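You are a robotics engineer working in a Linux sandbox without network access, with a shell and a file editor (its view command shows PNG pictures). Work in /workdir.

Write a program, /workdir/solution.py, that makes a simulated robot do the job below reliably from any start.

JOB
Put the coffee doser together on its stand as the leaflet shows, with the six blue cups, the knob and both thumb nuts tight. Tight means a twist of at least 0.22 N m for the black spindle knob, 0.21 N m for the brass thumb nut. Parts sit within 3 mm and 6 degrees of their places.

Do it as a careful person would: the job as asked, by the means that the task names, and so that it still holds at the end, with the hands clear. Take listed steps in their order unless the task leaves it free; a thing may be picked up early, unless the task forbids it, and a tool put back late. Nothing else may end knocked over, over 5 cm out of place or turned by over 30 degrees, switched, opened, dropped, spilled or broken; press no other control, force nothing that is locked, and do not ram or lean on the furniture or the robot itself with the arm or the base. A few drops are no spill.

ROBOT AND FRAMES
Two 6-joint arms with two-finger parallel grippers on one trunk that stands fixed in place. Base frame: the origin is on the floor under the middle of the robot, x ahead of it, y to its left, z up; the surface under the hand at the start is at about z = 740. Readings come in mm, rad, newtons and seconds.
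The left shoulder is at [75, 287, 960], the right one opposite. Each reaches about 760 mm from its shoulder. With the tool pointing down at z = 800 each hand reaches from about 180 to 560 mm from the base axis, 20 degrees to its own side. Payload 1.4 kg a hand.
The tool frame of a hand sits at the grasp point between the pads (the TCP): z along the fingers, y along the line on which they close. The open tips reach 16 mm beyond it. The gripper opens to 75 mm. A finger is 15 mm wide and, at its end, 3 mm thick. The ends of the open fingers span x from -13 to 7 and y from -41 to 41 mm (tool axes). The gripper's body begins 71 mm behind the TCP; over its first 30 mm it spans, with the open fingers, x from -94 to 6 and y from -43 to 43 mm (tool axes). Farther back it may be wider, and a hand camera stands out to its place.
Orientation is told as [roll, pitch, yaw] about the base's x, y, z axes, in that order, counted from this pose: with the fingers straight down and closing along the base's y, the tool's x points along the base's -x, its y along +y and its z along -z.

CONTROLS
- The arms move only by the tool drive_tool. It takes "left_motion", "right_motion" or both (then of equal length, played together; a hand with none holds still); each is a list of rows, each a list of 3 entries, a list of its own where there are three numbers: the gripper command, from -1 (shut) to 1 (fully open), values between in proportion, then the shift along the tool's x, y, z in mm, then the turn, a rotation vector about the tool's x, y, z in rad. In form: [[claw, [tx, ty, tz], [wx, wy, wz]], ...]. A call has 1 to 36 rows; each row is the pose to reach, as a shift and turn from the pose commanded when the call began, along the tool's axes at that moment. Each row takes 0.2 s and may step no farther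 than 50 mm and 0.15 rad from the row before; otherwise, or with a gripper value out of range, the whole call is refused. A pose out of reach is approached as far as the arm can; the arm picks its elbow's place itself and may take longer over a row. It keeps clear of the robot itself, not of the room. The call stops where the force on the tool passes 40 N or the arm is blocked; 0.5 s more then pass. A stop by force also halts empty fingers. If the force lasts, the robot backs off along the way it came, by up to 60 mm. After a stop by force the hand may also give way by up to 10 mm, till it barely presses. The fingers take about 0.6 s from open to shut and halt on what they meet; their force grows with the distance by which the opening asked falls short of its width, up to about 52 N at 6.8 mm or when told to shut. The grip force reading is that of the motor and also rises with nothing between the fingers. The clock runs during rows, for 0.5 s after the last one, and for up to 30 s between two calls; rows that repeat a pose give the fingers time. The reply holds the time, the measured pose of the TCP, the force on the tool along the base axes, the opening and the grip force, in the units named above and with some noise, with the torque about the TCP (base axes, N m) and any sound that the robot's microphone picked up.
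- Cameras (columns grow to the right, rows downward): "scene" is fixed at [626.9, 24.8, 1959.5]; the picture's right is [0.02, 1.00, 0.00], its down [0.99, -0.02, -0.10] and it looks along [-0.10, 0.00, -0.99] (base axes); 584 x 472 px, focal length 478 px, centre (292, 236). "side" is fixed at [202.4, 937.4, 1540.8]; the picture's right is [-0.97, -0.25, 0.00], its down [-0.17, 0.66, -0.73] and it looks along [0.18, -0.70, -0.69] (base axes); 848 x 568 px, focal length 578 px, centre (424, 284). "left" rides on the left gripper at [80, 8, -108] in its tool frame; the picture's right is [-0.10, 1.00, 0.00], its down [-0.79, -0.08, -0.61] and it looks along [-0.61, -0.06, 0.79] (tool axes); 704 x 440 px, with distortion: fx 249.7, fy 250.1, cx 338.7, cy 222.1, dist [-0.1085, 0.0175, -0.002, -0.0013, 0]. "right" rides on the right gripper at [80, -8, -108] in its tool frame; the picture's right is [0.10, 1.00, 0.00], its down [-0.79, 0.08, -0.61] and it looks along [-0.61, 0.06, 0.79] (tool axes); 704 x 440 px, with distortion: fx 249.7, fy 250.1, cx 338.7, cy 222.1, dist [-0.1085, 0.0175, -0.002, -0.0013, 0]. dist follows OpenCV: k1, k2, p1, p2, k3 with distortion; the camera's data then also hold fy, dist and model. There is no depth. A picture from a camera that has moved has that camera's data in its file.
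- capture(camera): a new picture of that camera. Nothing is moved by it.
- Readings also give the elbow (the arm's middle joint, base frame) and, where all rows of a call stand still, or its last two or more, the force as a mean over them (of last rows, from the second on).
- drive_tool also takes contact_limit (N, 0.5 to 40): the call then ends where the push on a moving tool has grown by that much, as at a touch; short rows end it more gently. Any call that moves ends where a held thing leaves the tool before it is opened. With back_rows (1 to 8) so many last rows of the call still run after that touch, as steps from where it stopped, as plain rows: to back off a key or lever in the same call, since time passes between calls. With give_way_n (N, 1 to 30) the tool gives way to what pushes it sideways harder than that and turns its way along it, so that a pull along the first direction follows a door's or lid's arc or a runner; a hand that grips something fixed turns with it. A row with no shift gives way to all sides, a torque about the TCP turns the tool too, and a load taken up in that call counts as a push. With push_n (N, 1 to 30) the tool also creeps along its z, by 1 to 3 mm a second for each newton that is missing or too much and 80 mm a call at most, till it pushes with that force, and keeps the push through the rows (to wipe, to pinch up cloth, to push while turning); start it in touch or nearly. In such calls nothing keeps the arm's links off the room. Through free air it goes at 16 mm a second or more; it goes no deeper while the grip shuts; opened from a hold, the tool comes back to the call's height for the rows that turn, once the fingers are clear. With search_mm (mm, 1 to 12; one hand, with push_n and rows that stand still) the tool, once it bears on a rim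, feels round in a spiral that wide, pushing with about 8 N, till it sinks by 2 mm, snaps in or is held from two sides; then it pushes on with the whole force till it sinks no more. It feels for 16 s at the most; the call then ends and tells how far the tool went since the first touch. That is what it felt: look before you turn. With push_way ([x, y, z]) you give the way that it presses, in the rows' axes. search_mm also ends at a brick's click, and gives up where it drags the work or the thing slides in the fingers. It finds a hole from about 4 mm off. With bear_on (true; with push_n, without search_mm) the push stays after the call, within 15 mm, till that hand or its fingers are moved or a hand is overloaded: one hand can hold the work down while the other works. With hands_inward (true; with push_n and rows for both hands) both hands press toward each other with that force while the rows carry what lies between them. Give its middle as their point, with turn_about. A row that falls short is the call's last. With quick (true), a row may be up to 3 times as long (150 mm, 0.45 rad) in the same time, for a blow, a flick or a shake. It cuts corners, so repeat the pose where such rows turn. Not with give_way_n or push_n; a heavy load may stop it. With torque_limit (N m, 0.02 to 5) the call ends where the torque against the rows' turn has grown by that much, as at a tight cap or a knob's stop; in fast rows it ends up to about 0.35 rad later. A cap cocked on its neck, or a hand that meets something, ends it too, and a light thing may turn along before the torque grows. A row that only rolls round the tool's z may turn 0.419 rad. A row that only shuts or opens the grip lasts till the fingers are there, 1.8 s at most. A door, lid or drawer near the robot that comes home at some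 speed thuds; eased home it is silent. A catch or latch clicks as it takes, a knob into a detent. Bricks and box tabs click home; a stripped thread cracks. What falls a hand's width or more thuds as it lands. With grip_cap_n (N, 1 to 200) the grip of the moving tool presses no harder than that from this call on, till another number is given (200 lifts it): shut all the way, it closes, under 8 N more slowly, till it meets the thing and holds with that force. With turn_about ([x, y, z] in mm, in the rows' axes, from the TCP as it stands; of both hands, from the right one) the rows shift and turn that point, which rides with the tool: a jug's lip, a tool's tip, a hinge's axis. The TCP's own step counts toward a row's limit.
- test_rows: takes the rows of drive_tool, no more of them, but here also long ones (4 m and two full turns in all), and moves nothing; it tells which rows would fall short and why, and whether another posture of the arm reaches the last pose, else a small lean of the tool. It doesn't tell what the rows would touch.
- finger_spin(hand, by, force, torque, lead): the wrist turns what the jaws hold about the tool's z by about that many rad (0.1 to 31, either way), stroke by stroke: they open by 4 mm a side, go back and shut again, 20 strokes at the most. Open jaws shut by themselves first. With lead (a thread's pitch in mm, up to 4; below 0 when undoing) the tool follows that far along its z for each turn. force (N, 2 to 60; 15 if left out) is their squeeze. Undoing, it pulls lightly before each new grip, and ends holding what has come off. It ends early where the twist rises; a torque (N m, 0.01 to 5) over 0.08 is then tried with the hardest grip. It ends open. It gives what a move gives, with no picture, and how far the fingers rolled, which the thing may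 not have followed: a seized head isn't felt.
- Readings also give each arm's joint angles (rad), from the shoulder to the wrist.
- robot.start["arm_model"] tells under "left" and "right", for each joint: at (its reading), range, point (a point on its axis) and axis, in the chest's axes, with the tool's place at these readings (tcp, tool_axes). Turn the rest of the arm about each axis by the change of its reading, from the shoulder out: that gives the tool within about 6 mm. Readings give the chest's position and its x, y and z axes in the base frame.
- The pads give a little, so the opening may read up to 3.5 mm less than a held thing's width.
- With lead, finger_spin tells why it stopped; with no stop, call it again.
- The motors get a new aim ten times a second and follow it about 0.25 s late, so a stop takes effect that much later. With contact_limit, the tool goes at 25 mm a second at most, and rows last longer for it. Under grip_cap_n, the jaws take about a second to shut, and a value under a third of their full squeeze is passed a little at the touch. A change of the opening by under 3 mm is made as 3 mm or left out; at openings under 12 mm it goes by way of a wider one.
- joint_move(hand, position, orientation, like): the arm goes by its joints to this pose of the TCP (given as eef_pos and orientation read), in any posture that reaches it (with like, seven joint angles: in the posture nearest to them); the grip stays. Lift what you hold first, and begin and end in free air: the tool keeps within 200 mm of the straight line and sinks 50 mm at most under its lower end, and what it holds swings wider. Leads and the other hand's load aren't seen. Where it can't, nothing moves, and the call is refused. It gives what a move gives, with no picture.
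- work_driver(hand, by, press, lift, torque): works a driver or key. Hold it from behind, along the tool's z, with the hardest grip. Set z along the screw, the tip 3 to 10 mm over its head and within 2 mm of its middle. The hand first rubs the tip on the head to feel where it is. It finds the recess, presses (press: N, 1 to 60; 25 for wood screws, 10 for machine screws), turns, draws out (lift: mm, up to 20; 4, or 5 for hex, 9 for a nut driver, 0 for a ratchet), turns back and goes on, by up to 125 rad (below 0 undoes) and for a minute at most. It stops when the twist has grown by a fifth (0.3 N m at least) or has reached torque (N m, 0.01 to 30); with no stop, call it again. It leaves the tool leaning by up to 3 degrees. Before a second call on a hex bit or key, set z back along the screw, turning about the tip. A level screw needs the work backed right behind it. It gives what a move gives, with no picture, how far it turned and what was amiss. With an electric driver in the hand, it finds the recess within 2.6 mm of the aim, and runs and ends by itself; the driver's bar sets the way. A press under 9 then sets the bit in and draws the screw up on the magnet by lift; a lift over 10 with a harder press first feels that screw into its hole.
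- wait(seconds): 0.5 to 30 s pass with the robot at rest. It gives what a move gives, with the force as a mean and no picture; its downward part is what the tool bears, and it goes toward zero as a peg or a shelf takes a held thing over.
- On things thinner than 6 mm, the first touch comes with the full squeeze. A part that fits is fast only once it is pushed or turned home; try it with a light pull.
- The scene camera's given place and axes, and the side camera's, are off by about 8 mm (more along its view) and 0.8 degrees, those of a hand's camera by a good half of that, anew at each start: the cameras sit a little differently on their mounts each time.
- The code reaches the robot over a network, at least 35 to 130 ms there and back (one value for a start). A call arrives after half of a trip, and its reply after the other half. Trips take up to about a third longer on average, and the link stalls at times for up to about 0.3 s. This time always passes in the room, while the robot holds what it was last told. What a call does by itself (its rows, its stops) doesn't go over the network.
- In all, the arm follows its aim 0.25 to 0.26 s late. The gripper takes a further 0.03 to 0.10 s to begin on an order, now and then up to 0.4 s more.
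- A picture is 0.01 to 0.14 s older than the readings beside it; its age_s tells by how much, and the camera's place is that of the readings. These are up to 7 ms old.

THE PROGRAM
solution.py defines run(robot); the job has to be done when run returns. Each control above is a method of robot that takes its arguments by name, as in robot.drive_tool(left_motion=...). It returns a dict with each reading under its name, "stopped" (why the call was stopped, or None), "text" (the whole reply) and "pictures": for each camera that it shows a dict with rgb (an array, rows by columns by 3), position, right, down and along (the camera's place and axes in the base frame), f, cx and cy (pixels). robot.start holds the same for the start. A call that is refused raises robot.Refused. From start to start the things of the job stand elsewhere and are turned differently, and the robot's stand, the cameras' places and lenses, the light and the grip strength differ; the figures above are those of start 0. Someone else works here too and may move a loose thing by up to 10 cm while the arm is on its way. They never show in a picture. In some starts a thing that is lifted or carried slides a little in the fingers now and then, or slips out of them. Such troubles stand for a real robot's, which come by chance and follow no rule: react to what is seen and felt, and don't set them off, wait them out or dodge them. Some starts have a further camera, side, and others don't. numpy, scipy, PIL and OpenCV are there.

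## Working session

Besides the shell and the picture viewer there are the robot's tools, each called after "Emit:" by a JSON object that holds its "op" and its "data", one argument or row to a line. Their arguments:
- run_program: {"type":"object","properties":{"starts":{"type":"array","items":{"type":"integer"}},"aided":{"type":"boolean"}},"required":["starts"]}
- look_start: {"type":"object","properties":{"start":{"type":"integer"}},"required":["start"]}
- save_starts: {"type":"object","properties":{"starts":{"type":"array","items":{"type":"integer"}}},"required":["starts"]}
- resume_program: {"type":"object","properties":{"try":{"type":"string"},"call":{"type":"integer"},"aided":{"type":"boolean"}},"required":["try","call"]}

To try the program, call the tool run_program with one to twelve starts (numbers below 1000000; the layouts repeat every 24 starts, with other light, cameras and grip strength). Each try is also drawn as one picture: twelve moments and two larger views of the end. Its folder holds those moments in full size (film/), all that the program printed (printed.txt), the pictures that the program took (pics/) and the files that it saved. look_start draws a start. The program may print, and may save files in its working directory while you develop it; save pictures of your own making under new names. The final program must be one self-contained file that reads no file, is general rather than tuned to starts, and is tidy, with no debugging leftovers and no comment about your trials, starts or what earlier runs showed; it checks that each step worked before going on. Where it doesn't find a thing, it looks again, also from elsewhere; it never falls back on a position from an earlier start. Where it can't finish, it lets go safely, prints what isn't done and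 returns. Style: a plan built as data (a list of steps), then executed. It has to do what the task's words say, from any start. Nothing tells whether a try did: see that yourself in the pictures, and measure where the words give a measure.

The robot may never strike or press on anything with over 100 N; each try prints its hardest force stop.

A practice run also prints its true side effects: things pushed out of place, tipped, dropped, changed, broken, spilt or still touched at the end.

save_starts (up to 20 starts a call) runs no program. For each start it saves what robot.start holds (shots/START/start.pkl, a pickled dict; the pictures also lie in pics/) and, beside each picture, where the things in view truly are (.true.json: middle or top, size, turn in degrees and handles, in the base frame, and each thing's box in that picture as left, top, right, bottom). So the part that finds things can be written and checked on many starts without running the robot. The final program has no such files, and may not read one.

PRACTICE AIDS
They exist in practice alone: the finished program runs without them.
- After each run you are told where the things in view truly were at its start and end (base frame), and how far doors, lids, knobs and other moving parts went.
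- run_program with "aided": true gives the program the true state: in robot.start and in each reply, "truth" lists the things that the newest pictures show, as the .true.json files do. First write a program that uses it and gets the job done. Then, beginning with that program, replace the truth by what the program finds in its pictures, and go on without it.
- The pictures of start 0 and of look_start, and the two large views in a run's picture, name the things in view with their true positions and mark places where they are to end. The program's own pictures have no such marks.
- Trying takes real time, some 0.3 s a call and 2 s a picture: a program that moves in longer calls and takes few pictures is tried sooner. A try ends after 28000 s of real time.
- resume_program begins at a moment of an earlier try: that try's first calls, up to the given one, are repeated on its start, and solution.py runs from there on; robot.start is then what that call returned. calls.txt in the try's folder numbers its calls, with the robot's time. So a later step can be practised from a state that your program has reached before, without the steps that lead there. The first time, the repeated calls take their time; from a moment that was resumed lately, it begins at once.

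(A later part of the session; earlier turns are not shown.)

View /workdir/tmp/a.png

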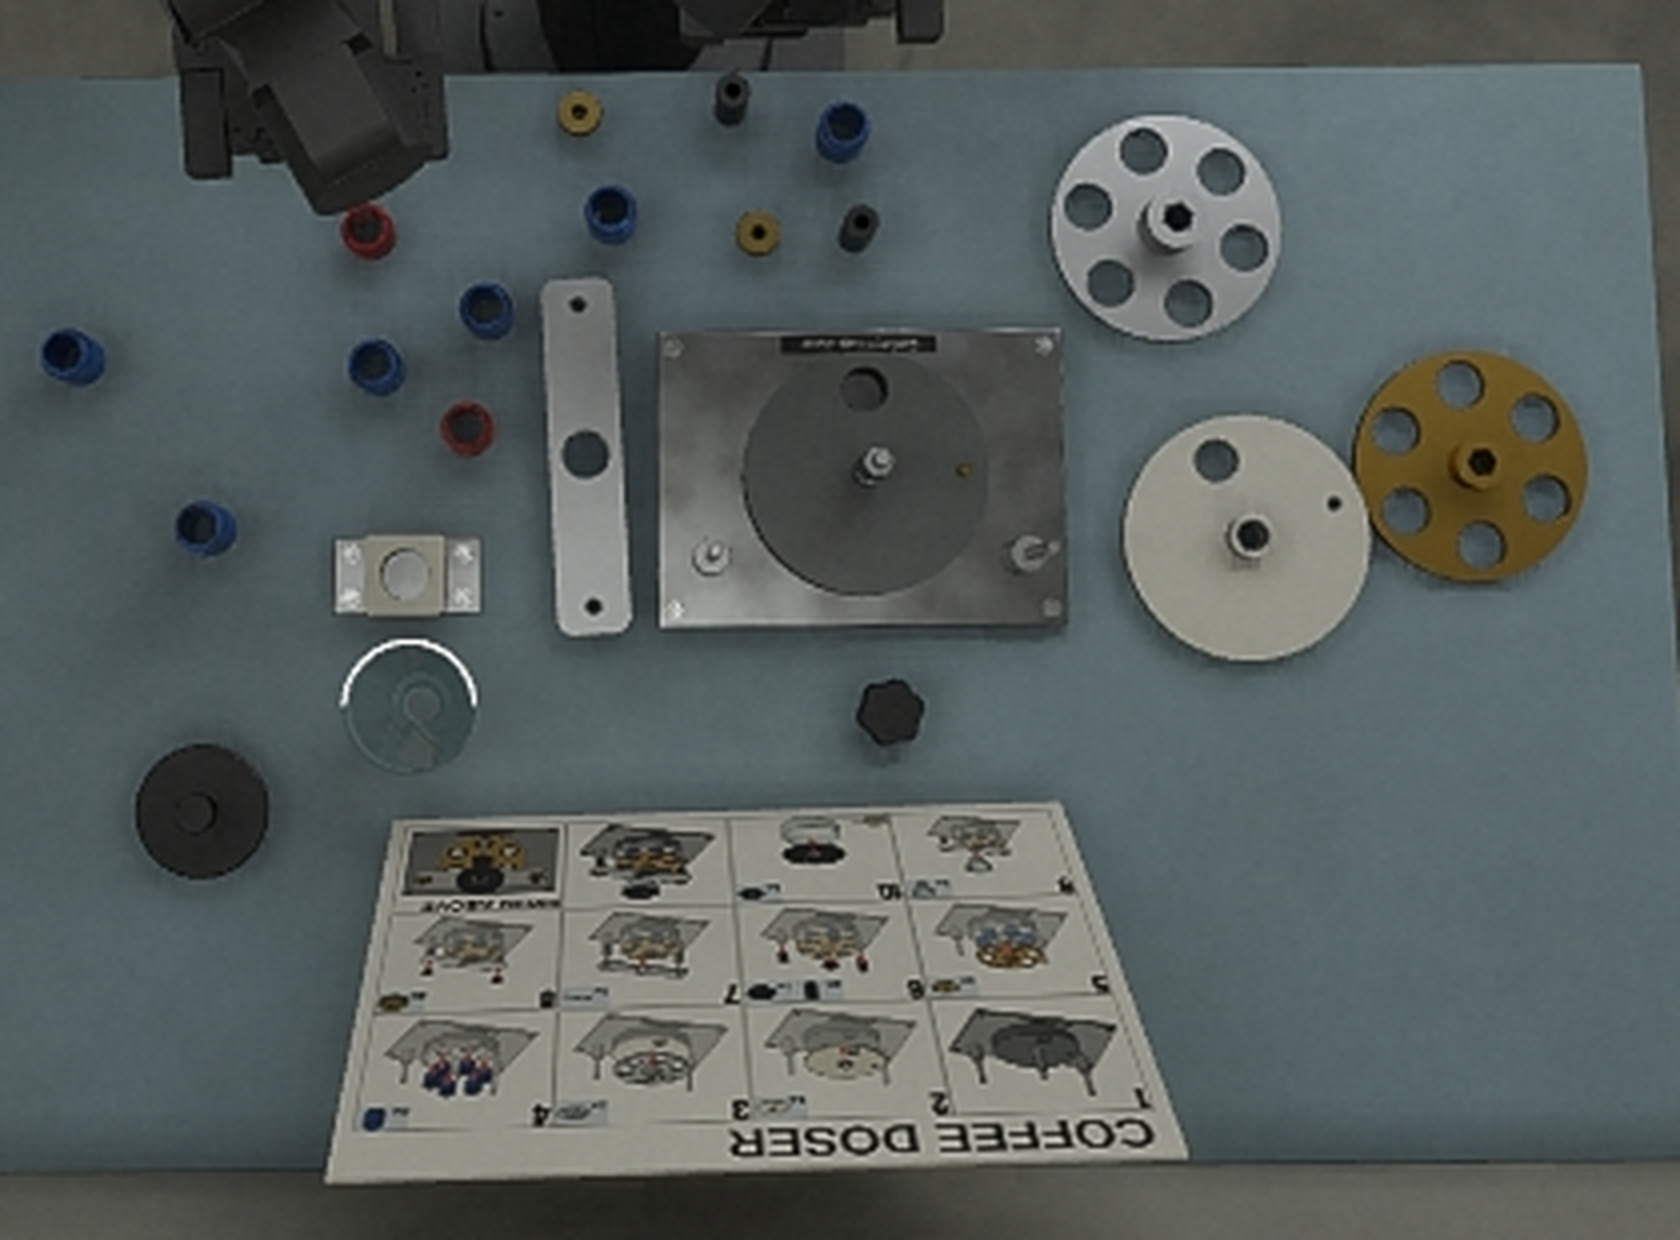

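View /workdir/tmp/b.png

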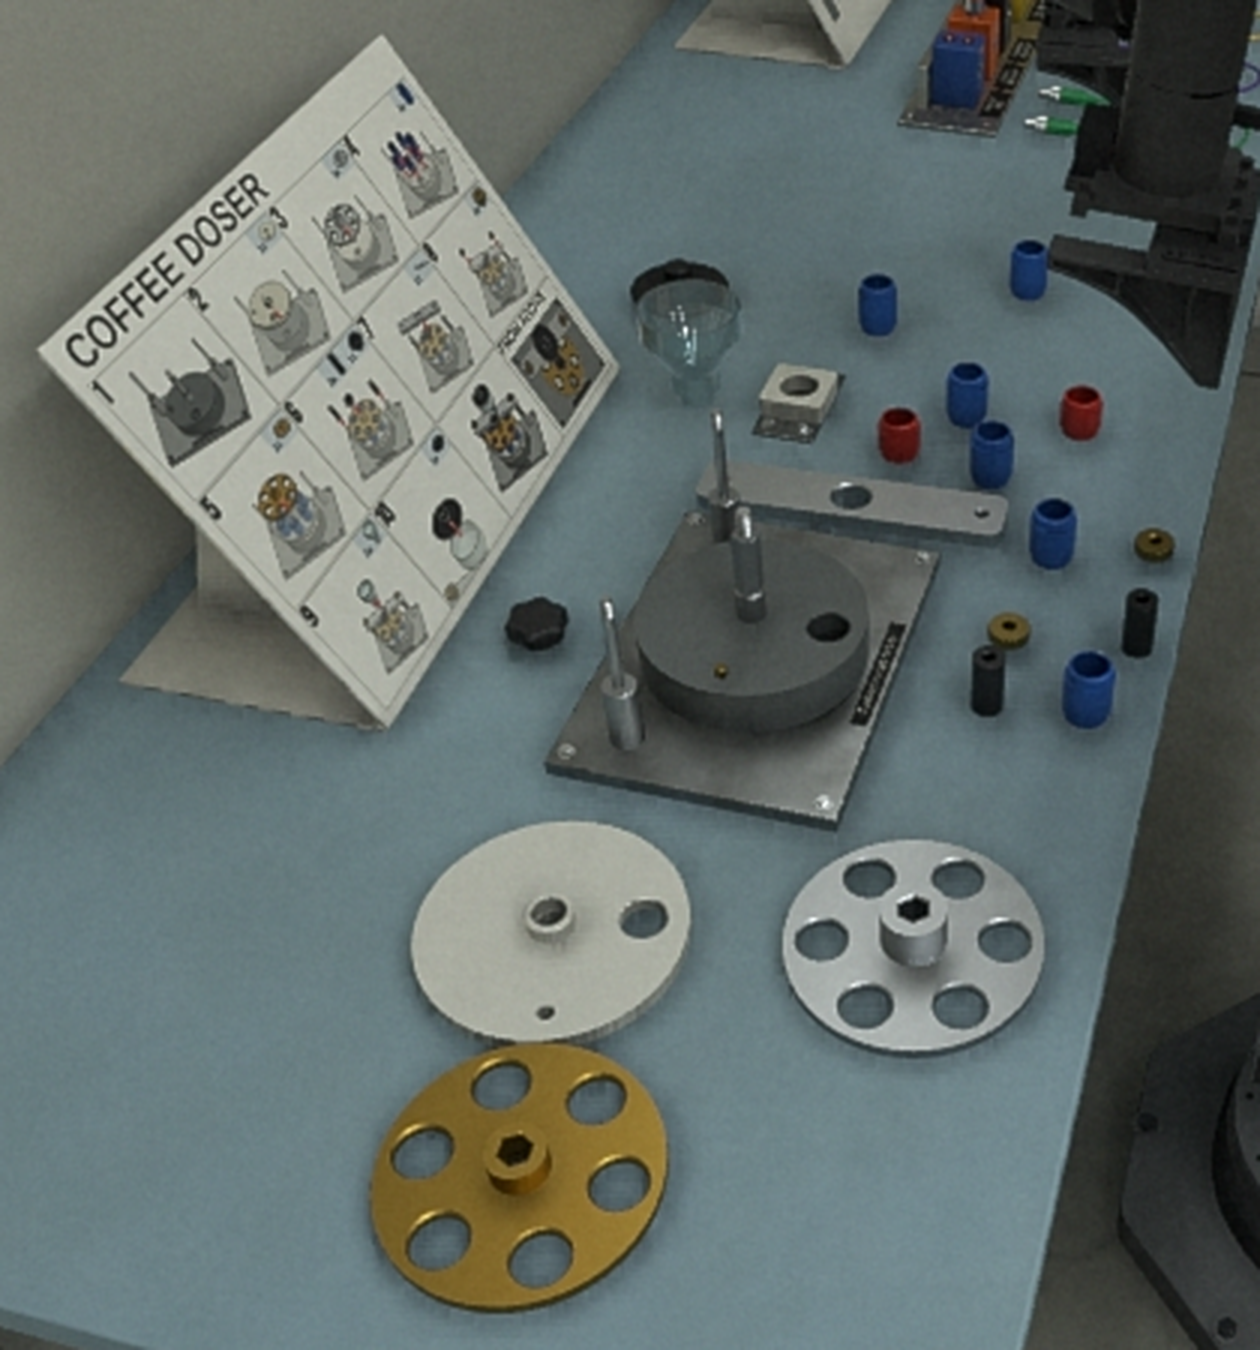

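View /workdir/tmp/scenes0.png

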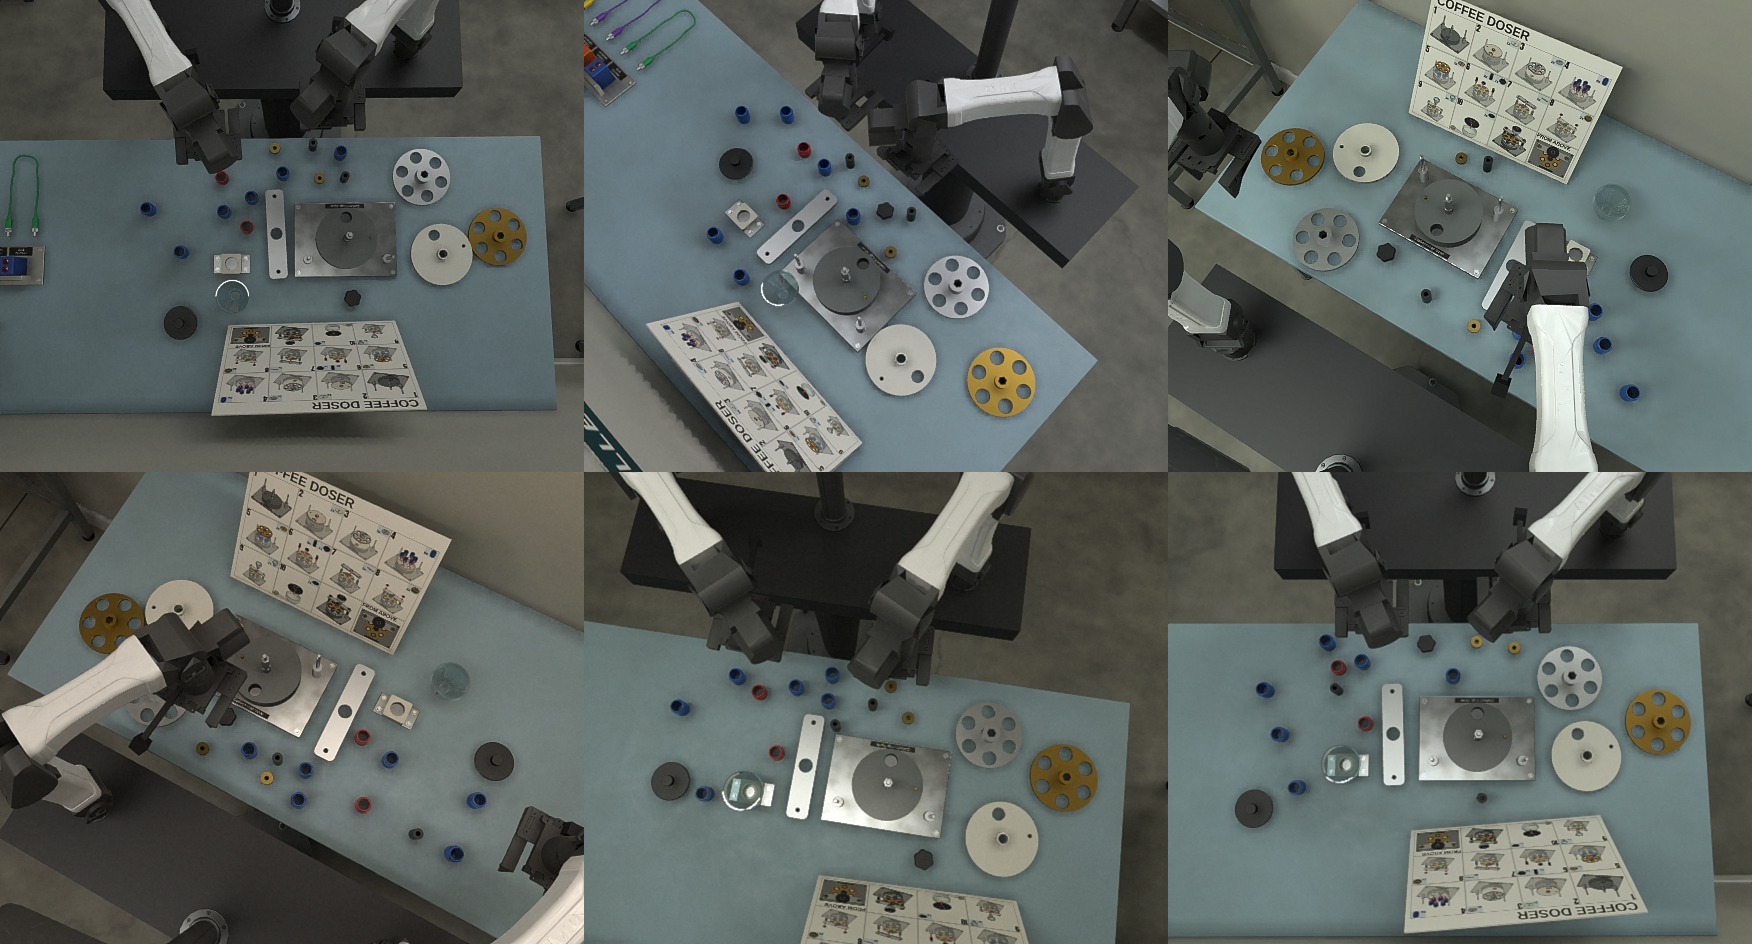

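View /workdir/tmp/scenes1.png

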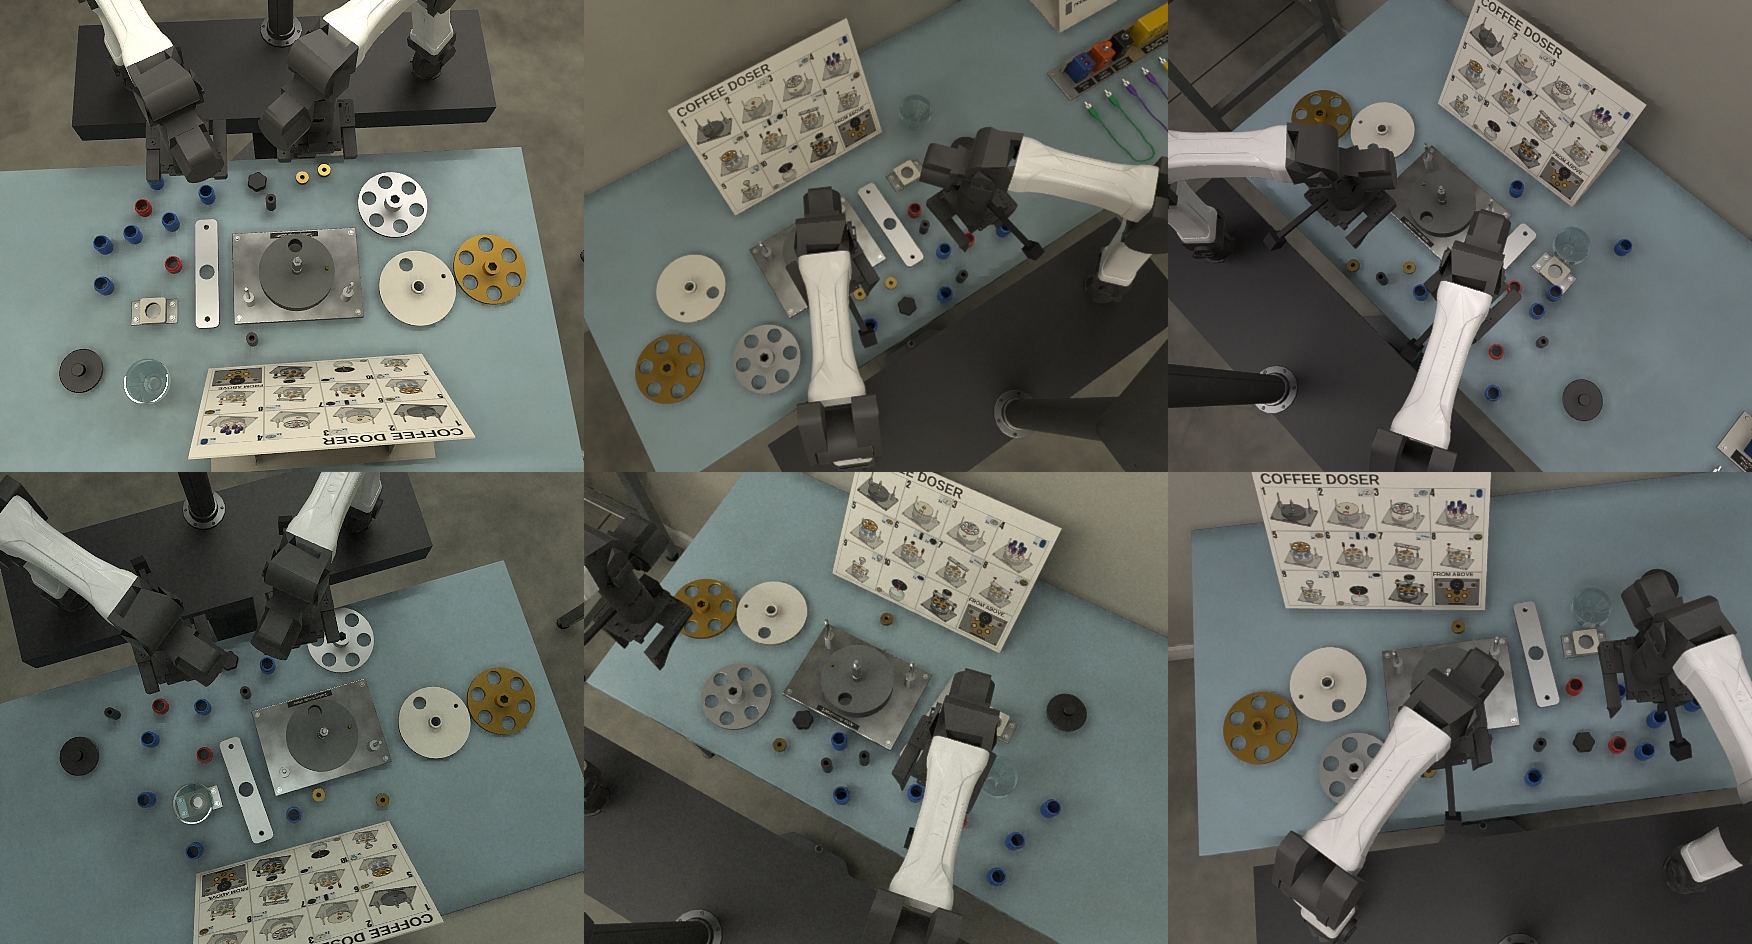

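View /workdir/tmp/scenes2.png

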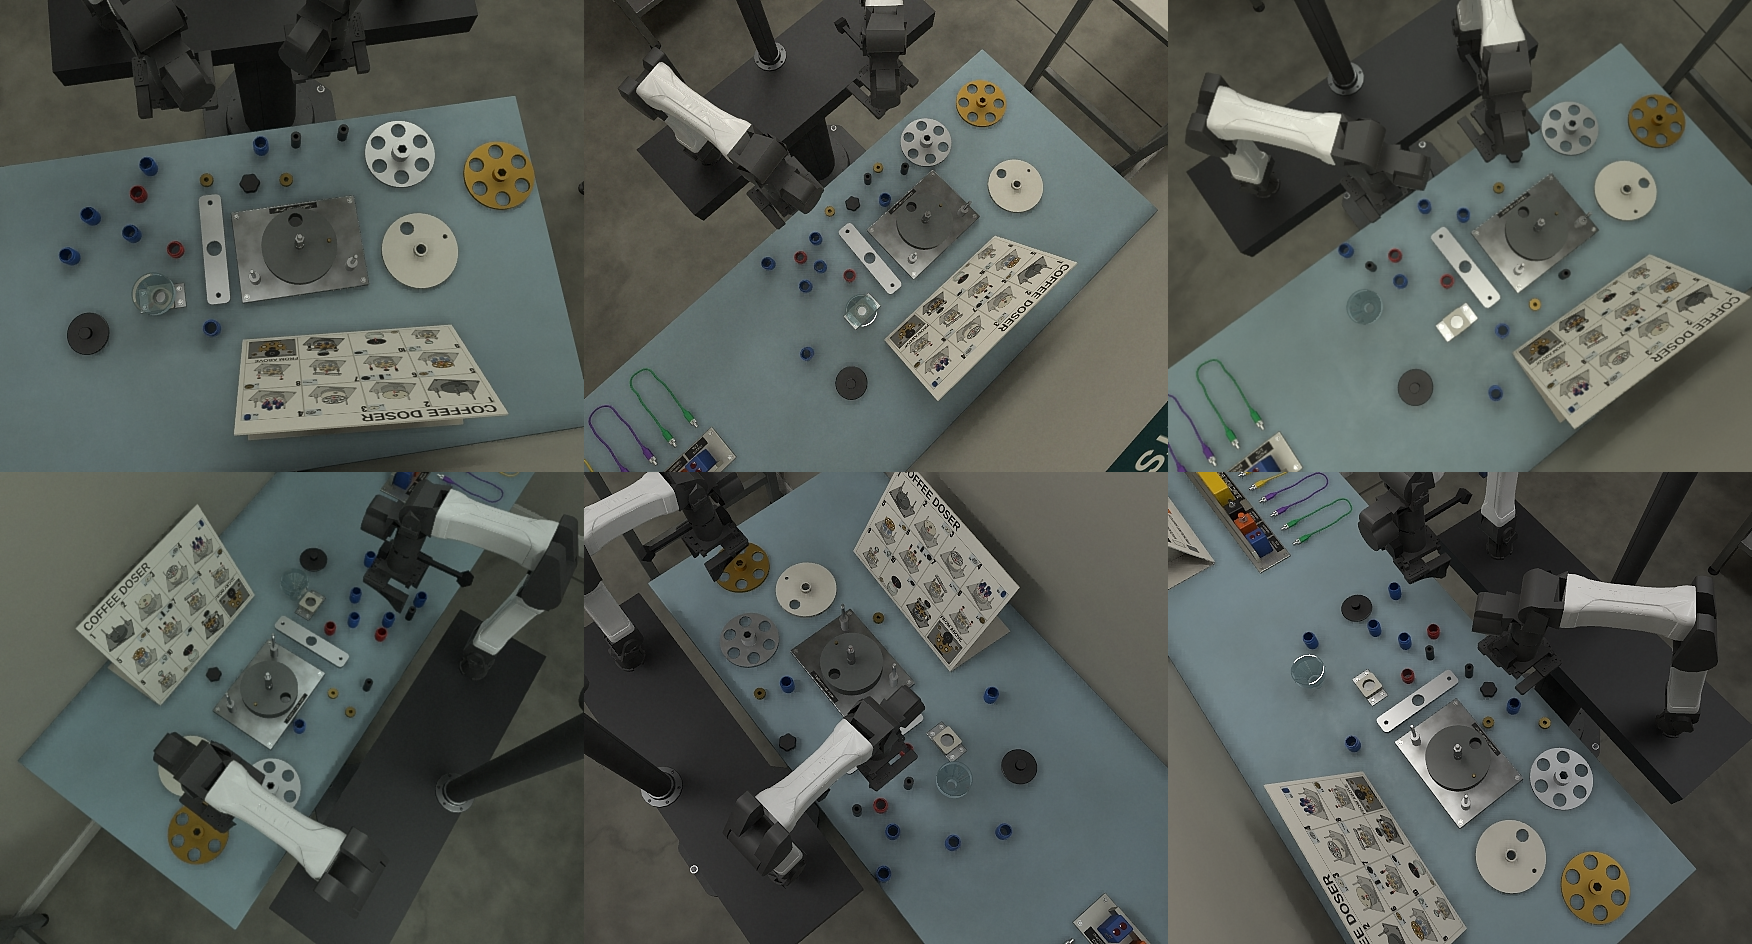

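View /workdir/tmp/scenes3.png

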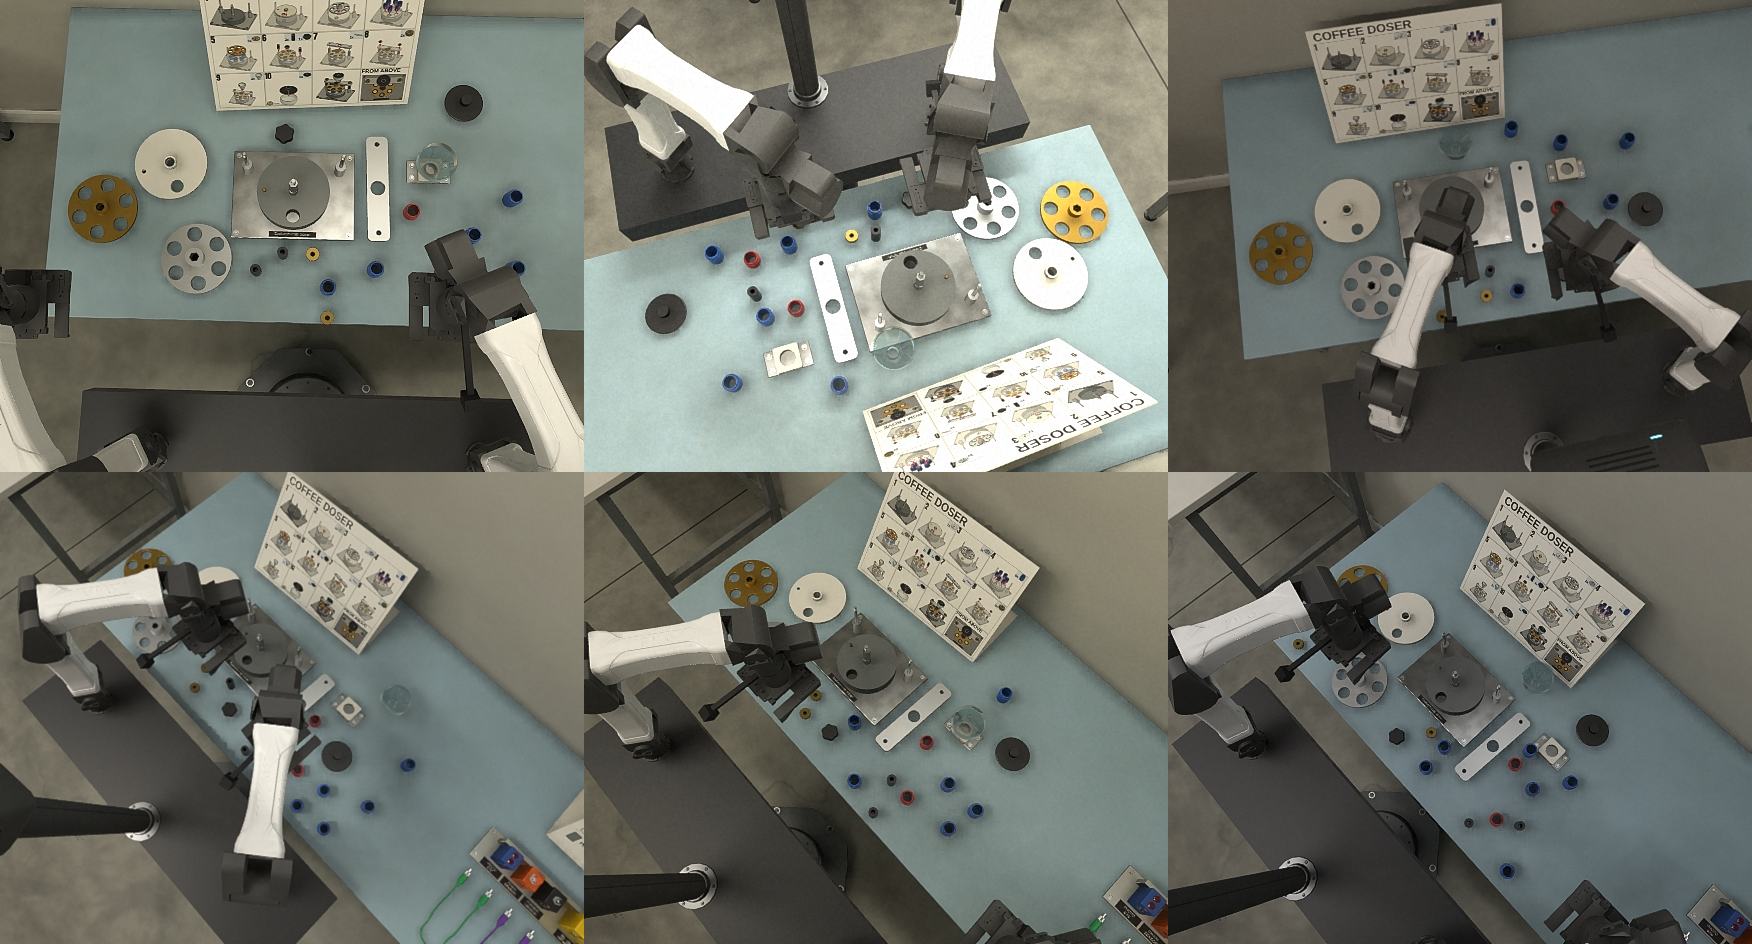

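```bash
cd /workdir; python3 -c "
import json,pickle,glob
for s in range(24):
    d=pickle.load(open(f'shots/{s}/start.pkl','rb'))
    th={}
    for f in glob.glob(f'shots/{s}/pics/*.true.json'):
        for t in json.load(open(f))['things']:
            th[(t['name'],tuple(t['centre']))]=t
    print(s,d['left_eef_pos'],d['right_eef_pos'],d['left_orientation'],d['right_orientation'],d['pictures']['scene']['position'],d['pictures']['scene']['f'])
    print('    ','; '.join(f\"{k[0].split()[-1]} {int(k[1][0])},{int(k[1][1])},{int(k[1][2])} y{int(t['yaw'])}\" if k[0].split()[-1] in('plate','rotor','disc','bridge') else f\"{k[0].split()[-1]} {int(k[1][0])},{int(k[1][1])}\" + (f',{int(k[1][2])}' if 'hopper'==k[0].split()[-1] else '') for k,t in sorted(th.items())))
"
```

```text
0 [250.3, 106.8, 1014.4] [301.6, -139.6, 1014.9] [-0.007, 0.003, -0.005] [0.008, 0.0, 0.006] [ 626.9   24.8 1959.5] 477.5
     spacer 275,75; spacer 360,155; knob 667,170; cup 296,146; cup 349,-3; cup 411,-82; cup 439,-346; cup 447,-153; cup 548,-260; nut 279,-23; hopper 660,-123,782; rotor 357,356,758 y-76; disc 513,546,752 y-85; bridge 502,-20,746 y3; lid 725,-262; plate 558,400,751 y-70
1 [255.9, 98.6, 1014.7] [256.8, -97.1, 1014.7] [0.002, -0.009, -0.004] [-0.002, -0.008, 0.004] [ 729.3  420.7 2186. ] 648.4
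     spacer 297,95; spacer 302,-106; knob 332,44; cup 323,-308; cup 357,-137; cup 397,2; cup 401,-388; cup 657,-194; cup 681,-74; nut 312,-48; hopper 640,24,782; rotor 347,288,758 y-96; disc 436,502,752 y-99; bridge 503,-78,746 y0; lid 498,-305; plate 556,313,751 y179
2 [275.2, 445.2, 1013.1] [301.3, -151.0, 1019.2] [0.018, 0.001, 0.004] [0.012, -0.025, 0.004] [ 140.1 -136.5 1908.4] 542.4
     spacer 331,52; spacer 671,89; knob 372,180; cup 310,-180; cup 365,-158; cup 366,-409; cup 425,-320; cup 479,-274; cup 484,-210; nut 328,-67; hopper 703,-199,782; rotor 334,317,758 y-94; disc 466,502,752 y-104; bridge 486,-77,746 y2; lid 624,-345; plate 560,357,751 y-74
3 [278.5, 187.9, 1014.2] [289.1, -418.4, 1012.6] [0.005, -0.005, -0.002] [-0.002, 0.005, -0.005] [ 154.   -74.5 1923.8] 560.6
     spacer 305,-280; spacer 309,43; knob 340,186; cup 253,-36; cup 297,105; cup 305,-365; cup 316,-20; cup 419,-168; cup 425,-363; nut 256,198; hopper 615,-204,782; rotor 316,348,758 y-84; disc 411,529,752 y-93; bridge 472,-36,746 y1; lid 523,-367; plate 508,406,751 y-71
4 [280.1, 180.2, 1014.4] [265.2, -60.3, 1015.0] [-0.007, 0.003, -0.005] [0.009, 0.003, 0.003] [ 593.8  186.2 1934.1] 528.5
     spacer 348,147; spacer 407,73; knob 660,305; cup 295,46; cup 331,-164; cup 336,-28; cup 355,48; cup 421,-275; cup 597,-180; nut 297,180; hopper 578,-85,788; rotor 372,413,758 y-82; disc 441,587,752 y-89; bridge 503,22,746 y0; lid 582,-264; plate 592,466,751 y-76
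5 [267.6, 48.5, 1016.3] [276.9, -185.2, 1014.2] [-0.012, 0.0, -0.003] [0.009, 0.0, 0.005] [ 617.2  -37.2 2007.6] 557.4
     spacer 409,-311; spacer 651,14; knob 302,-110; cup 301,-335; cup 346,-254; cup 379,-49; cup 411,-472; cup 511,-434; cup 628,-392; nut 296,6; hopper 578,-285,788; rotor 380,218,758 y-85; disc 481,416,752 y-94; bridge 508,-184,746 y2; lid 674,-489; plate 558,250,751 y-70
6 [271.7, 40.0, 1015.9] [289.9, -163.5, 1014.3] [-0.002, -0.014, -0.003] [0.01, -0.002, 0.003] [ 760.1  -32.5 1912.3] 577.7
     spacer 312,-40; spacer 597,-89; knob 260,-67; cup 248,-284; cup 287,-174; cup 345,-250; cup 368,-328; cup 387,-388; cup 474,-382; nut 254,30; hopper 670,-280,782; rotor 323,220,758 y-78; disc 476,405,752 y-89; bridge 453,-178,746 y0; lid 637,-423; plate 508,250,751 y-70
7 [285.7, 170.5, 1015.1] [258.6, -91.0, 1014.8] [-0.01, -0.002, -0.004] [0.004, -0.009, 0.003] [ 119.7  237.7 1924.7] 518.1
     spacer 243,-96; spacer 387,-90; knob 254,47; cup 230,-39; cup 260,142; cup 284,-247; cup 315,-95; cup 347,-252; cup 390,-190; nut 335,122; hopper 635,-226,782; rotor 323,370,758 y-78; disc 418,558,752 y-96; bridge 441,-29,746 y0; lid 500,-296; plate 554,439,751 y-45
8 [254.5, 93.3, 1013.9] [282.5, -172.1, 1014.1] [-0.002, 0.011, -0.004] [0.0, 0.017, 0.007] [ 203.2 -267.1 1893.9] 528.0
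     spacer 250,31; spacer 389,-316; knob 290,-192; cup 241,-311; cup 287,-53; cup 432,-265; cup 487,-266; cup 614,-43; cup 673,-310; nut 227,104; hopper 580,-226,782; rotor 329,261,758 y-92; disc 432,440,752 y-85; bridge 453,-128,746 y0; lid 360,-456; plate 508,300,751 y-70
9 [254.8, 99.9, 1015.1] [253.3, -105.4, 1014.0] [-0.009, 0.0, 0.0] [-0.002, -0.009, 0.004] [ 551.4   12.9 1927.7] 551.3
     spacer 295,-311; spacer 332,-24; knob 253,-41; cup 288,37; cup 336,-122; cup 372,-247; cup 493,-286; cup 609,2; cup 622,-216; nut 634,191; hopper 528,-185,788; rotor 274,209,758 y164; disc 504,506,752 y-92; bridge 531,-81,746 y-176; lid 361,-405; plate 508,350,751 y-70
10 [306.1, 297.7, 1014.3] [316.7, -235.3, 1014.7] [-0.007, -0.002, -0.012] [0.009, -0.004, 0.002] [ 134.9 -242.4 1915.3] 592.3
     spacer 331,-28; spacer 380,-87; knob 392,65; cup 292,-84; cup 296,-418; cup 366,-211; cup 374,-422; cup 387,-25; cup 465,-458; nut 324,81; hopper 458,-334,782; rotor 373,220,758 y-78; disc 515,399,752 y-87; bridge 529,-179,746 y-6; lid 672,-411; plate 578,256,751 y-77
11 [264.6, 73.1, 1015.0] [322.1, -226.9, 1014.5] [-0.002, -0.012, -0.005] [0.01, 0.0, 0.002] [ 136.8   78.  1955. ] 609.2
     spacer 327,-106; spacer 348,-3; knob 322,-194; cup 264,-84; cup 288,-308; cup 349,-344; cup 373,-427; cup 411,-276; cup 479,-324; nut 305,117; hopper 580,-244,782; rotor 325,259,758 y-81; disc 435,443,752 y-89; bridge 519,-130,746 y5; lid 632,-412; plate 508,300,751 y-70
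12 [262.2, 80.0, 1015.3] [292.2, -163.5, 1014.7] [-0.002, -0.01, -0.005] [-0.002, -0.009, 0.007] [ 775.3  -40.9 1955.2] 593.7
     spacer 338,133; spacer 339,32; knob 418,-77; cup 342,-43; cup 353,-281; cup 442,-410; cup 491,-329; cup 520,-458; cup 705,-189; nut 419,0; hopper 628,-285,788; rotor 396,248,758 y-96; disc 473,447,752 y86; bridge 543,-167,746 y-2; lid 678,-437; plate 608,250,751 y-70
13 [266.0, 68.2, 1015.9] [315.6, -235.2, 1014.3] [-0.007, -0.014, -0.003] [0.008, 0.002, 0.002] [ 665.4 -282.3 1941.4] 436.3
     spacer 370,-23; spacer 420,74; knob 393,-102; cup 362,-384; cup 398,-244; cup 447,-30; cup 464,-287; cup 477,-351; cup 611,-464; nut 363,24; hopper 628,-285,788; rotor 400,181,758 y180; disc 423,388,752 y-105; bridge 537,-172,746 y-4; lid 744,-431; plate 669,275,751 y-86
14 [298.7, 153.9, 1014.9] [258.9, -91.1, 1014.8] [0.004, -0.009, -0.002] [0.0, -0.007, 0.002] [ 613.6 -139.8 1935. ] 488.5
     spacer 346,-222; spacer 645,142; knob 330,237; cup 276,-248; cup 302,-28; cup 379,36; cup 418,-186; cup 659,-61; cup 762,-161; nut 374,152; hopper 425,-283,782; rotor 358,402,758 y-82; disc 479,596,752 y2; bridge 483,-38,746 y1; lid 640,-304; plate 573,405,751 y164
15 [305.5, 297.8, 1014.0] [277.3, -279.4, 1014.2] [-0.009, -0.002, -0.014] [0.01, -0.002, 0.004] [ 179.7  334.  1869.8] 450.9
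     spacer 259,-155; spacer 272,-411; knob 621,51; cup 272,-467; cup 314,-358; cup 346,44; cup 394,-303; cup 433,-374; cup 463,-504; nut 258,-68; hopper 583,-282,782; rotor 317,213,758 y-80; disc 401,401,752 y-93; bridge 459,-185,746 y0; lid 605,-418; plate 521,285,751 y-54
16 [305.5, 300.3, 1013.6] [289.5, -266.4, 1014.3] [0.007, 0.0, -0.014] [0.009, 0.005, 0.002] [ 135.7 -512.8 2229.2] 648.4
     spacer 259,-285; spacer 390,-309; knob 230,-56; cup 219,-431; cup 292,-373; cup 314,61; cup 382,-475; cup 487,-527; cup 683,-266; nut 250,88; hopper 466,-372,782; rotor 312,224,758 y-83; disc 415,411,752 y-93; bridge 409,-185,746 y-1; lid 621,-437; plate 508,250,751 y-70
17 [271.2, 41.4, 1015.3] [283.5, -273.2, 1014.3] [0.002, -0.012, -0.005] [0.011, 0.0, 0.004] [ 651.9  293.7 1869.4] 482.0
     spacer 306,-110; spacer 354,-212; knob 297,-42; cup 279,33; cup 318,-422; cup 385,-279; cup 426,-360; cup 578,-431; cup 644,-128; nut 243,111; hopper 629,-327,782; rotor 301,238,758 y-167; disc 404,463,752 y-92; bridge 453,-128,746 y0; lid 426,-450; plate 508,300,751 y-70
18 [278.8, 439.3, 1019.5] [278.0, -185.3, 1014.9] [0.013, 0.002, 0.007] [0.011, -0.002, 0.0] [ 278.    51.2 1944.2] 573.6
     spacer 403,128; spacer 441,74; knob 702,78; cup 349,-286; cup 372,-21; cup 412,-118; cup 420,-406; cup 487,-319; cup 570,-407; nut 310,-21; hopper 628,-235,788; rotor 427,256,758 y-83; disc 529,462,752 y-99; bridge 588,-125,746 y1; lid 784,-313; plate 631,321,751 y-72
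19 [292.3, 159.2, 1014.9] [257.5, -94.0, 1014.5] [-0.009, 0.0, -0.005] [-0.003, -0.005, 0.003] [ 683.1  -64.5 1860.8] 547.8
     spacer 277,57; spacer 334,-219; knob 220,155; cup 225,71; cup 226,-283; cup 249,-127; cup 387,-208; cup 496,-298; cup 559,-100; nut 200,-96; hopper 528,18,782; rotor 281,308,758 y-89; disc 346,494,752 y-85; bridge 402,-72,746 y0; lid 318,-404; plate 463,387,751 y-75
20 [299.1, 145.4, 1015.1] [253.5, -103.7, 1013.6] [-0.012, -0.002, -0.005] [-0.005, -0.005, 0.007] [ 121.1  161.  2245.3] 648.4
     spacer 358,41; spacer 369,147; knob 331,-127; cup 297,-219; cup 304,-15; cup 480,-272; cup 624,-342; cup 644,-181; cup 697,-69; nut 305,57; hopper 664,74,782; rotor 366,314,758 y-76; disc 480,517,752 y-95; bridge 502,-74,746 y0; lid 453,-353; plate 558,350,751 y-70
21 [296.5, 149.4, 1015.0] [251.4, -109.3, 1014.0] [-0.002, 0.014, 0.0] [-0.002, -0.007, 0.005] [ 176.1 -236.6 1889.5] 423.0
     spacer 243,-26; spacer 340,142; knob 289,91; cup 243,-223; cup 243,-81; cup 253,-310; cup 320,-244; cup 373,-351; cup 529,-352; nut 323,230; hopper 620,-209,782; rotor 299,416,758 y-85; disc 405,592,752 y88; bridge 443,-33,746 y-2; lid 412,-204; plate 508,400,751 y-70
22 [302.8, 142.3, 1014.4] [261.4, -461.9, 1012.6] [0.007, -0.003, -0.006] [-0.013, 0.002, -0.003] [ 247.3 -226.5 1902.5] 481.0
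     spacer 325,-131; spacer 408,-105; knob 380,86; cup 342,-46; cup 427,-275; cup 440,62; cup 500,-203; cup 503,-290; cup 765,-142; nut 367,167; hopper 628,-135,788; rotor 423,370,758 y-78; disc 503,562,752 y-92; bridge 562,-24,746 y-1; lid 672,-258; plate 608,400,751 y-70
23 [321.0, 231.6, 1014.5] [285.8, -433.0, 1012.5] [0.002, -0.005, 0.0] [-0.018, -0.002, -0.004] [ 265.7 -186.9 1890.5] 449.8
     spacer 303,-169; spacer 388,-257; knob 318,113; cup 294,-309; cup 318,1; cup 386,7; cup 473,-218; cup 537,-147; cup 552,-271; nut 292,493; hopper 673,-32,782; rotor 346,298,758 y-153; disc 527,508,752 y-94; bridge 480,-73,746 y-2; lid 695,-219; plate 558,350,751 y-70
```

```bash
mkdir -p /workdir/dev; cd /workdir; cat > dev/base.py <<'EOF'
import numpy as np, cv2, pickle, time
from scipy.spatial.transform import Rotation as Rot
R0=np.diag([-1.,1.,-1.])
def rpy2R(o): return Rot.from_euler('xyz',o).as_matrix()@R0
def R2rpy(R): return Rot.from_matrix(R@R0.T).as_euler('xyz')
def rv(v): return Rot.from_rotvec(v).as_matrix()
def logR(R): return Rot.from_matrix(R).as_rotvec()
def toolR(yaw,lean=0.0):
    return rv([0,0,np.radians(yaw)])@rv([0,-np.radians(lean),0])@R0
LOG=[]
class Arm:
    def __init__(s,robot,hand,st):
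        s.robot=robot; s.hand=hand; s.last=st; s.claw=1.0
        s.cp,s.cR=s.pose()
    def pose(s,r=None):
        r=r or s.last
        return np.array(r[s.hand+'_eef_pos'],float),rpy2R(r[s.hand+'_orientation'])
    def rows(s,p,R,step=40,rstep=0.12,hold=0):
        d=s.cR.T@(np.array(p,float)-s.cp); w=logR(s.cR.T@R)
        n=int(max(1,np.ceil(np.linalg.norm(d)/step),np.ceil(np.linalg.norm(w)/rstep)))
        rows=[[s.claw,(d*k/n).tolist(),(w*k/n).tolist()] for k in range(1,n+1)]
        return rows+[rows[-1]]*hold
    def go(s,p,R,step=40,rstep=0.12,hold=0,**kw):
        rows=s.rows(p,R,step,rstep,hold)
        r=s.robot.drive_tool(**{s.hand+'_motion':rows},**kw)
        s.last=r; s.cp=np.array(p,float); s.cR=R
        q,Q=s.pose()
        print(s.hand,'go',np.round(p,1),'err',np.round(q-p,1),np.round(np.degrees(logR(Q@R.T)),2),'F',r[s.hand+'_ft_force'],'stopped',r['stopped'],'pics',list(r.get('pictures',{})),'t',r['t'])
        return r
    def shot(s,cam=None,tag=''):
        r=s.robot.capture(camera=cam or s.hand)
        LOG.append((tag,r))
        return r
def dump():
    pickle.dump(LOG,open('log.pkl','wb'))
EOF
cat dev/base.py > solution.py; cat >> solution.py <<'EOF'
def run(robot):
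    L=Arm(robot,'left',robot.start); R=Arm(robot,'right',robot.start)
    print([a for a in dir(robot) if not a.startswith('_')])
    r=R.go([300,-350,1014],toolR(0)); print(r['text']); print(r.keys())
    r=robot.test_rows(left_motion=L.rows([700,130,950],toolR(0,20))); print(r)
    r=robot.test_rows(left_motion=L.rows([500,130,900],toolR(0,0))); print(r)
    L.go([500,130,950],toolR(0,0),hold=2); r=L.shot(); print(r['text']); print(r.keys())
    L.go([600,130,950],toolR(0,20),hold=2); L.shot()
    L.go([660,200,930],toolR(0,25),hold=2); L.shot()
    L.go([660,60,930],toolR(0,25),hold=2); L.shot()
    L.go([500,160,900],toolR(0,0),hold=2); L.shot()
    L.go([450,160,890],toolR(0,0),hold=2); L.shot()
    L.go([450,160,910],toolR(0,-20),hold=2); L.shot()
    L.go([430,160,890],toolR(0,20),hold=2); L.shot()
    L.shot('scene')
    dump()
EOF
```

```text
(no output)
```

Emit:
{"op": "run_program", "data": {
  "starts": [0],
  "aided": true
}}

```text
start 0: the program ran to its end; ended at 17 s after 20 calls; force stops 0; side effects: none; picture: runs/003_start0/film.png
truly, at the start (base frame, mm): white wear plate middle [558.0, 400.0, 751.0], turned -70.0 degrees; cup rotor middle [357.0, 356.0, 758.0], turned -76.0 degrees; blue dosing cup middle [296.0, 146.0, 762.0], turned -45.0 degrees; blue dosing cup middle [548.0, -260.0, 762.0], turned 94.0 degrees; blue dosing cup middle [447.0, -153.0, 762.0], turned 161.0 degrees; blue dosing cup middle [349.0, -3.0, 762.0], turned -54.0 degrees; blue dosing cup middle [411.0, -82.0, 762.0], turned 4.0 degrees; blue dosing cup middle [439.0, -346.0, 762.0], turned 157.0 degrees; gold top disc middle [513.0, 546.0, 752.0], turned -85.0 degrees; black spacer middle [360.0, 155.0, 762.0], turned 34.0 degrees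; black spacer middle [275.0, 75.0, 762.0], turned -4.0 degrees; hopper bridge middle [502.0, -20.0, 746.0], turned 3.0 degrees; clear hopper middle [660.0, -123.0, 782.0], turned -93.0 degrees; hopper lid middle [725.0, -262.0, 755.0], turned -141.0 degrees; black spindle knob middle [667.0, 170.0, 751.0], turned -48.0 degrees; brass thumb nut middle [279.0, -23.0, 747.0], turned 128.0 degrees
truly, at the end (base frame, mm): white wear plate middle [558.0, 400.0, 751.0], turned -70.0 degrees; cup rotor middle [357.0, 356.0, 758.0], turned -76.0 degrees; blue dosing cup middle [296.0, 146.0, 762.0], turned -45.0 degrees; blue dosing cup middle [548.0, -260.0, 762.0], turned 94.0 degrees; blue dosing cup middle [447.0, -153.0, 762.0], turned 161.0 degrees; blue dosing cup middle [349.0, -3.0, 762.0], turned -54.0 degrees; blue dosing cup middle [411.0, -82.0, 762.0], turned 4.0 degrees; blue dosing cup middle [439.0, -346.0, 762.0], turned 157.0 degrees; gold top disc middle [513.0, 546.0, 752.0], turned -85.0 degrees; black spacer middle [360.0, 155.0, 762.0], turned 34.0 degrees; black spacer middle [275.0, 75.0, 762.0], turned -4.0 degrees; hopper bridge middle [502.0, -20.0, 746.0], turned 3.0 degrees; clear hopper middle [660.0, -123.0, 782.0], turned -93.0 degrees; hopper lid middle [725.0, -262.0, 755.0], turned -141.0 degrees; black spindle knob middle [667.0, 170.0, 751.0], turned -48.0 degrees; brass thumb nut middle [279.0, -23.0, 747.0], turned 128.0 degrees
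ize': [33.0, 33.0, 44.0], 'yaw': -54.0, 'tilt': 0, 'foot_top_z': [740.0, 784.0]}, {'name': 'blue dosing cup', 'centre': [411.0, -82.0, 762.0], 'size': [33.0, 33.0, 44.0], 'yaw': 4.0, 'tilt': 0, 'foot_top_z': [740.0, 784.0]}, {'name': 'blue dosing cup', 'centre': [439.0, -346.0, 762.0], 'size': [33.0, 33.0, 44.0], 'yaw': 157.0, 'tilt': 0, 'foot_top_z': [740.0, 784.0]}, {'name': 'gold top disc', 'centre': [513.0, 546.0, 752.0], 'size': [148.0, 148.0, 24.0], 'yaw': -85.0, 'tilt': 0, 'foot_top_z': [740.0, 764.0]}, {'name': 'black spacer', 'centre': [360.0, 155.0, 762.0], 'size': [22.0, 22.0, 45.0], 'yaw': 34.0, 'tilt': 0, 'foot_top_z': [740.0, 785.0]}, {'name': 'black spacer', 'centre': [275.0, 75.0, 762.0], 'size': [22.0, 22.0, 45.0], 'yaw': -4.0, 'tilt': 0, 'foot_top_z': [740.0, 785.0]}, {'name': 'hopper bridge', 'centre': [502.0, -20.0, 746.0], 'size': [228.0, 46.0, 12.0], 'yaw': 3.0, 'tilt': 0, 'foot_top_z': [740.0, 752.0]}, {'name': 'clear hopper', 'centre': [660.0, -123.0, 782.0], 'size': [81.0, 81.0, 84.0], 'yaw': -93.0, 'tilt': 0, 'foot_top_z': [740.0, 824.0]}, {'name': 'hopper lid', 'centre': [725.0, -262.0, 755.0], 'size': [84.0, 84.0, 31.0], 'yaw': -141.0, 'tilt': 0, 'foot_top_z': [740.0, 771.0]}, {'name': 'black spindle knob', 'centre': [667.0, 170.0, 751.0], 'size': [41.0, 41.0, 22.0], 'yaw': -48.0, 'tilt': 0, 'foot_top_z': [740.0, 762.0]}, {'name': 'brass thumb nut', 'centre': [279.0, -23.0, 747.0], 'size': [28.0, 28.0, 15.0], 'yaw': 128.0, 'tilt': 0, 'foot_top_z': [740.0, 755.0]}], 'pictures': {}}
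left go [500 130 950] err [-86.1 -10.9  24.9] [-0.4  -0.4   0.11] F [-6.6, 2.5, -3.0] stopped None pics [] t 3.7
taken
dict_keys(['stopped', 'text', 'taken', 'truth', 'pictures'])
left go [600 130 950] err [-87.3 -10.3  24.4] [-0.65  0.29  0.05] F [-6.1, 2.3, -3.6] stopped None pics [] t 5.5
left go [660 200 930] err [-86.1  -5.5  22. ] [0.1  0.59 0.22] F [-5.1, 0.7, -2.0] stopped None pics [] t 7.3
left go [660  60 930] err [-86.4  62.4  24. ] [-0.73 -0.5  -0.51] F [-0.2, -0.3, 1.5] stopped None pics [] t 8.7
left go [500 160 900] err [-92.7  65.3   2.9] [0.51 1.6  0.11] F [-2.5, 0.8, -2.5] stopped None pics [] t 10.9
left go [450 160 890] err [-82.7  68.7  11.6] [ 0.17  0.11 -0.34] F [3.6, 0.2, 0.9] stopped None pics [] t 12.5
left go [450 160 910] err [-87.6  64.4  15. ] [ 0.27 -1.32 -0.21] F [-3.4, 0.2, -1.3] stopped None pics [] t 14.2
left go [430 160 890] err [-82.8  65.7  16.4] [-0.38  0.23 -0.14] F [3.9, -0.6, 1.6] stopped None pics [] t 16.6
```

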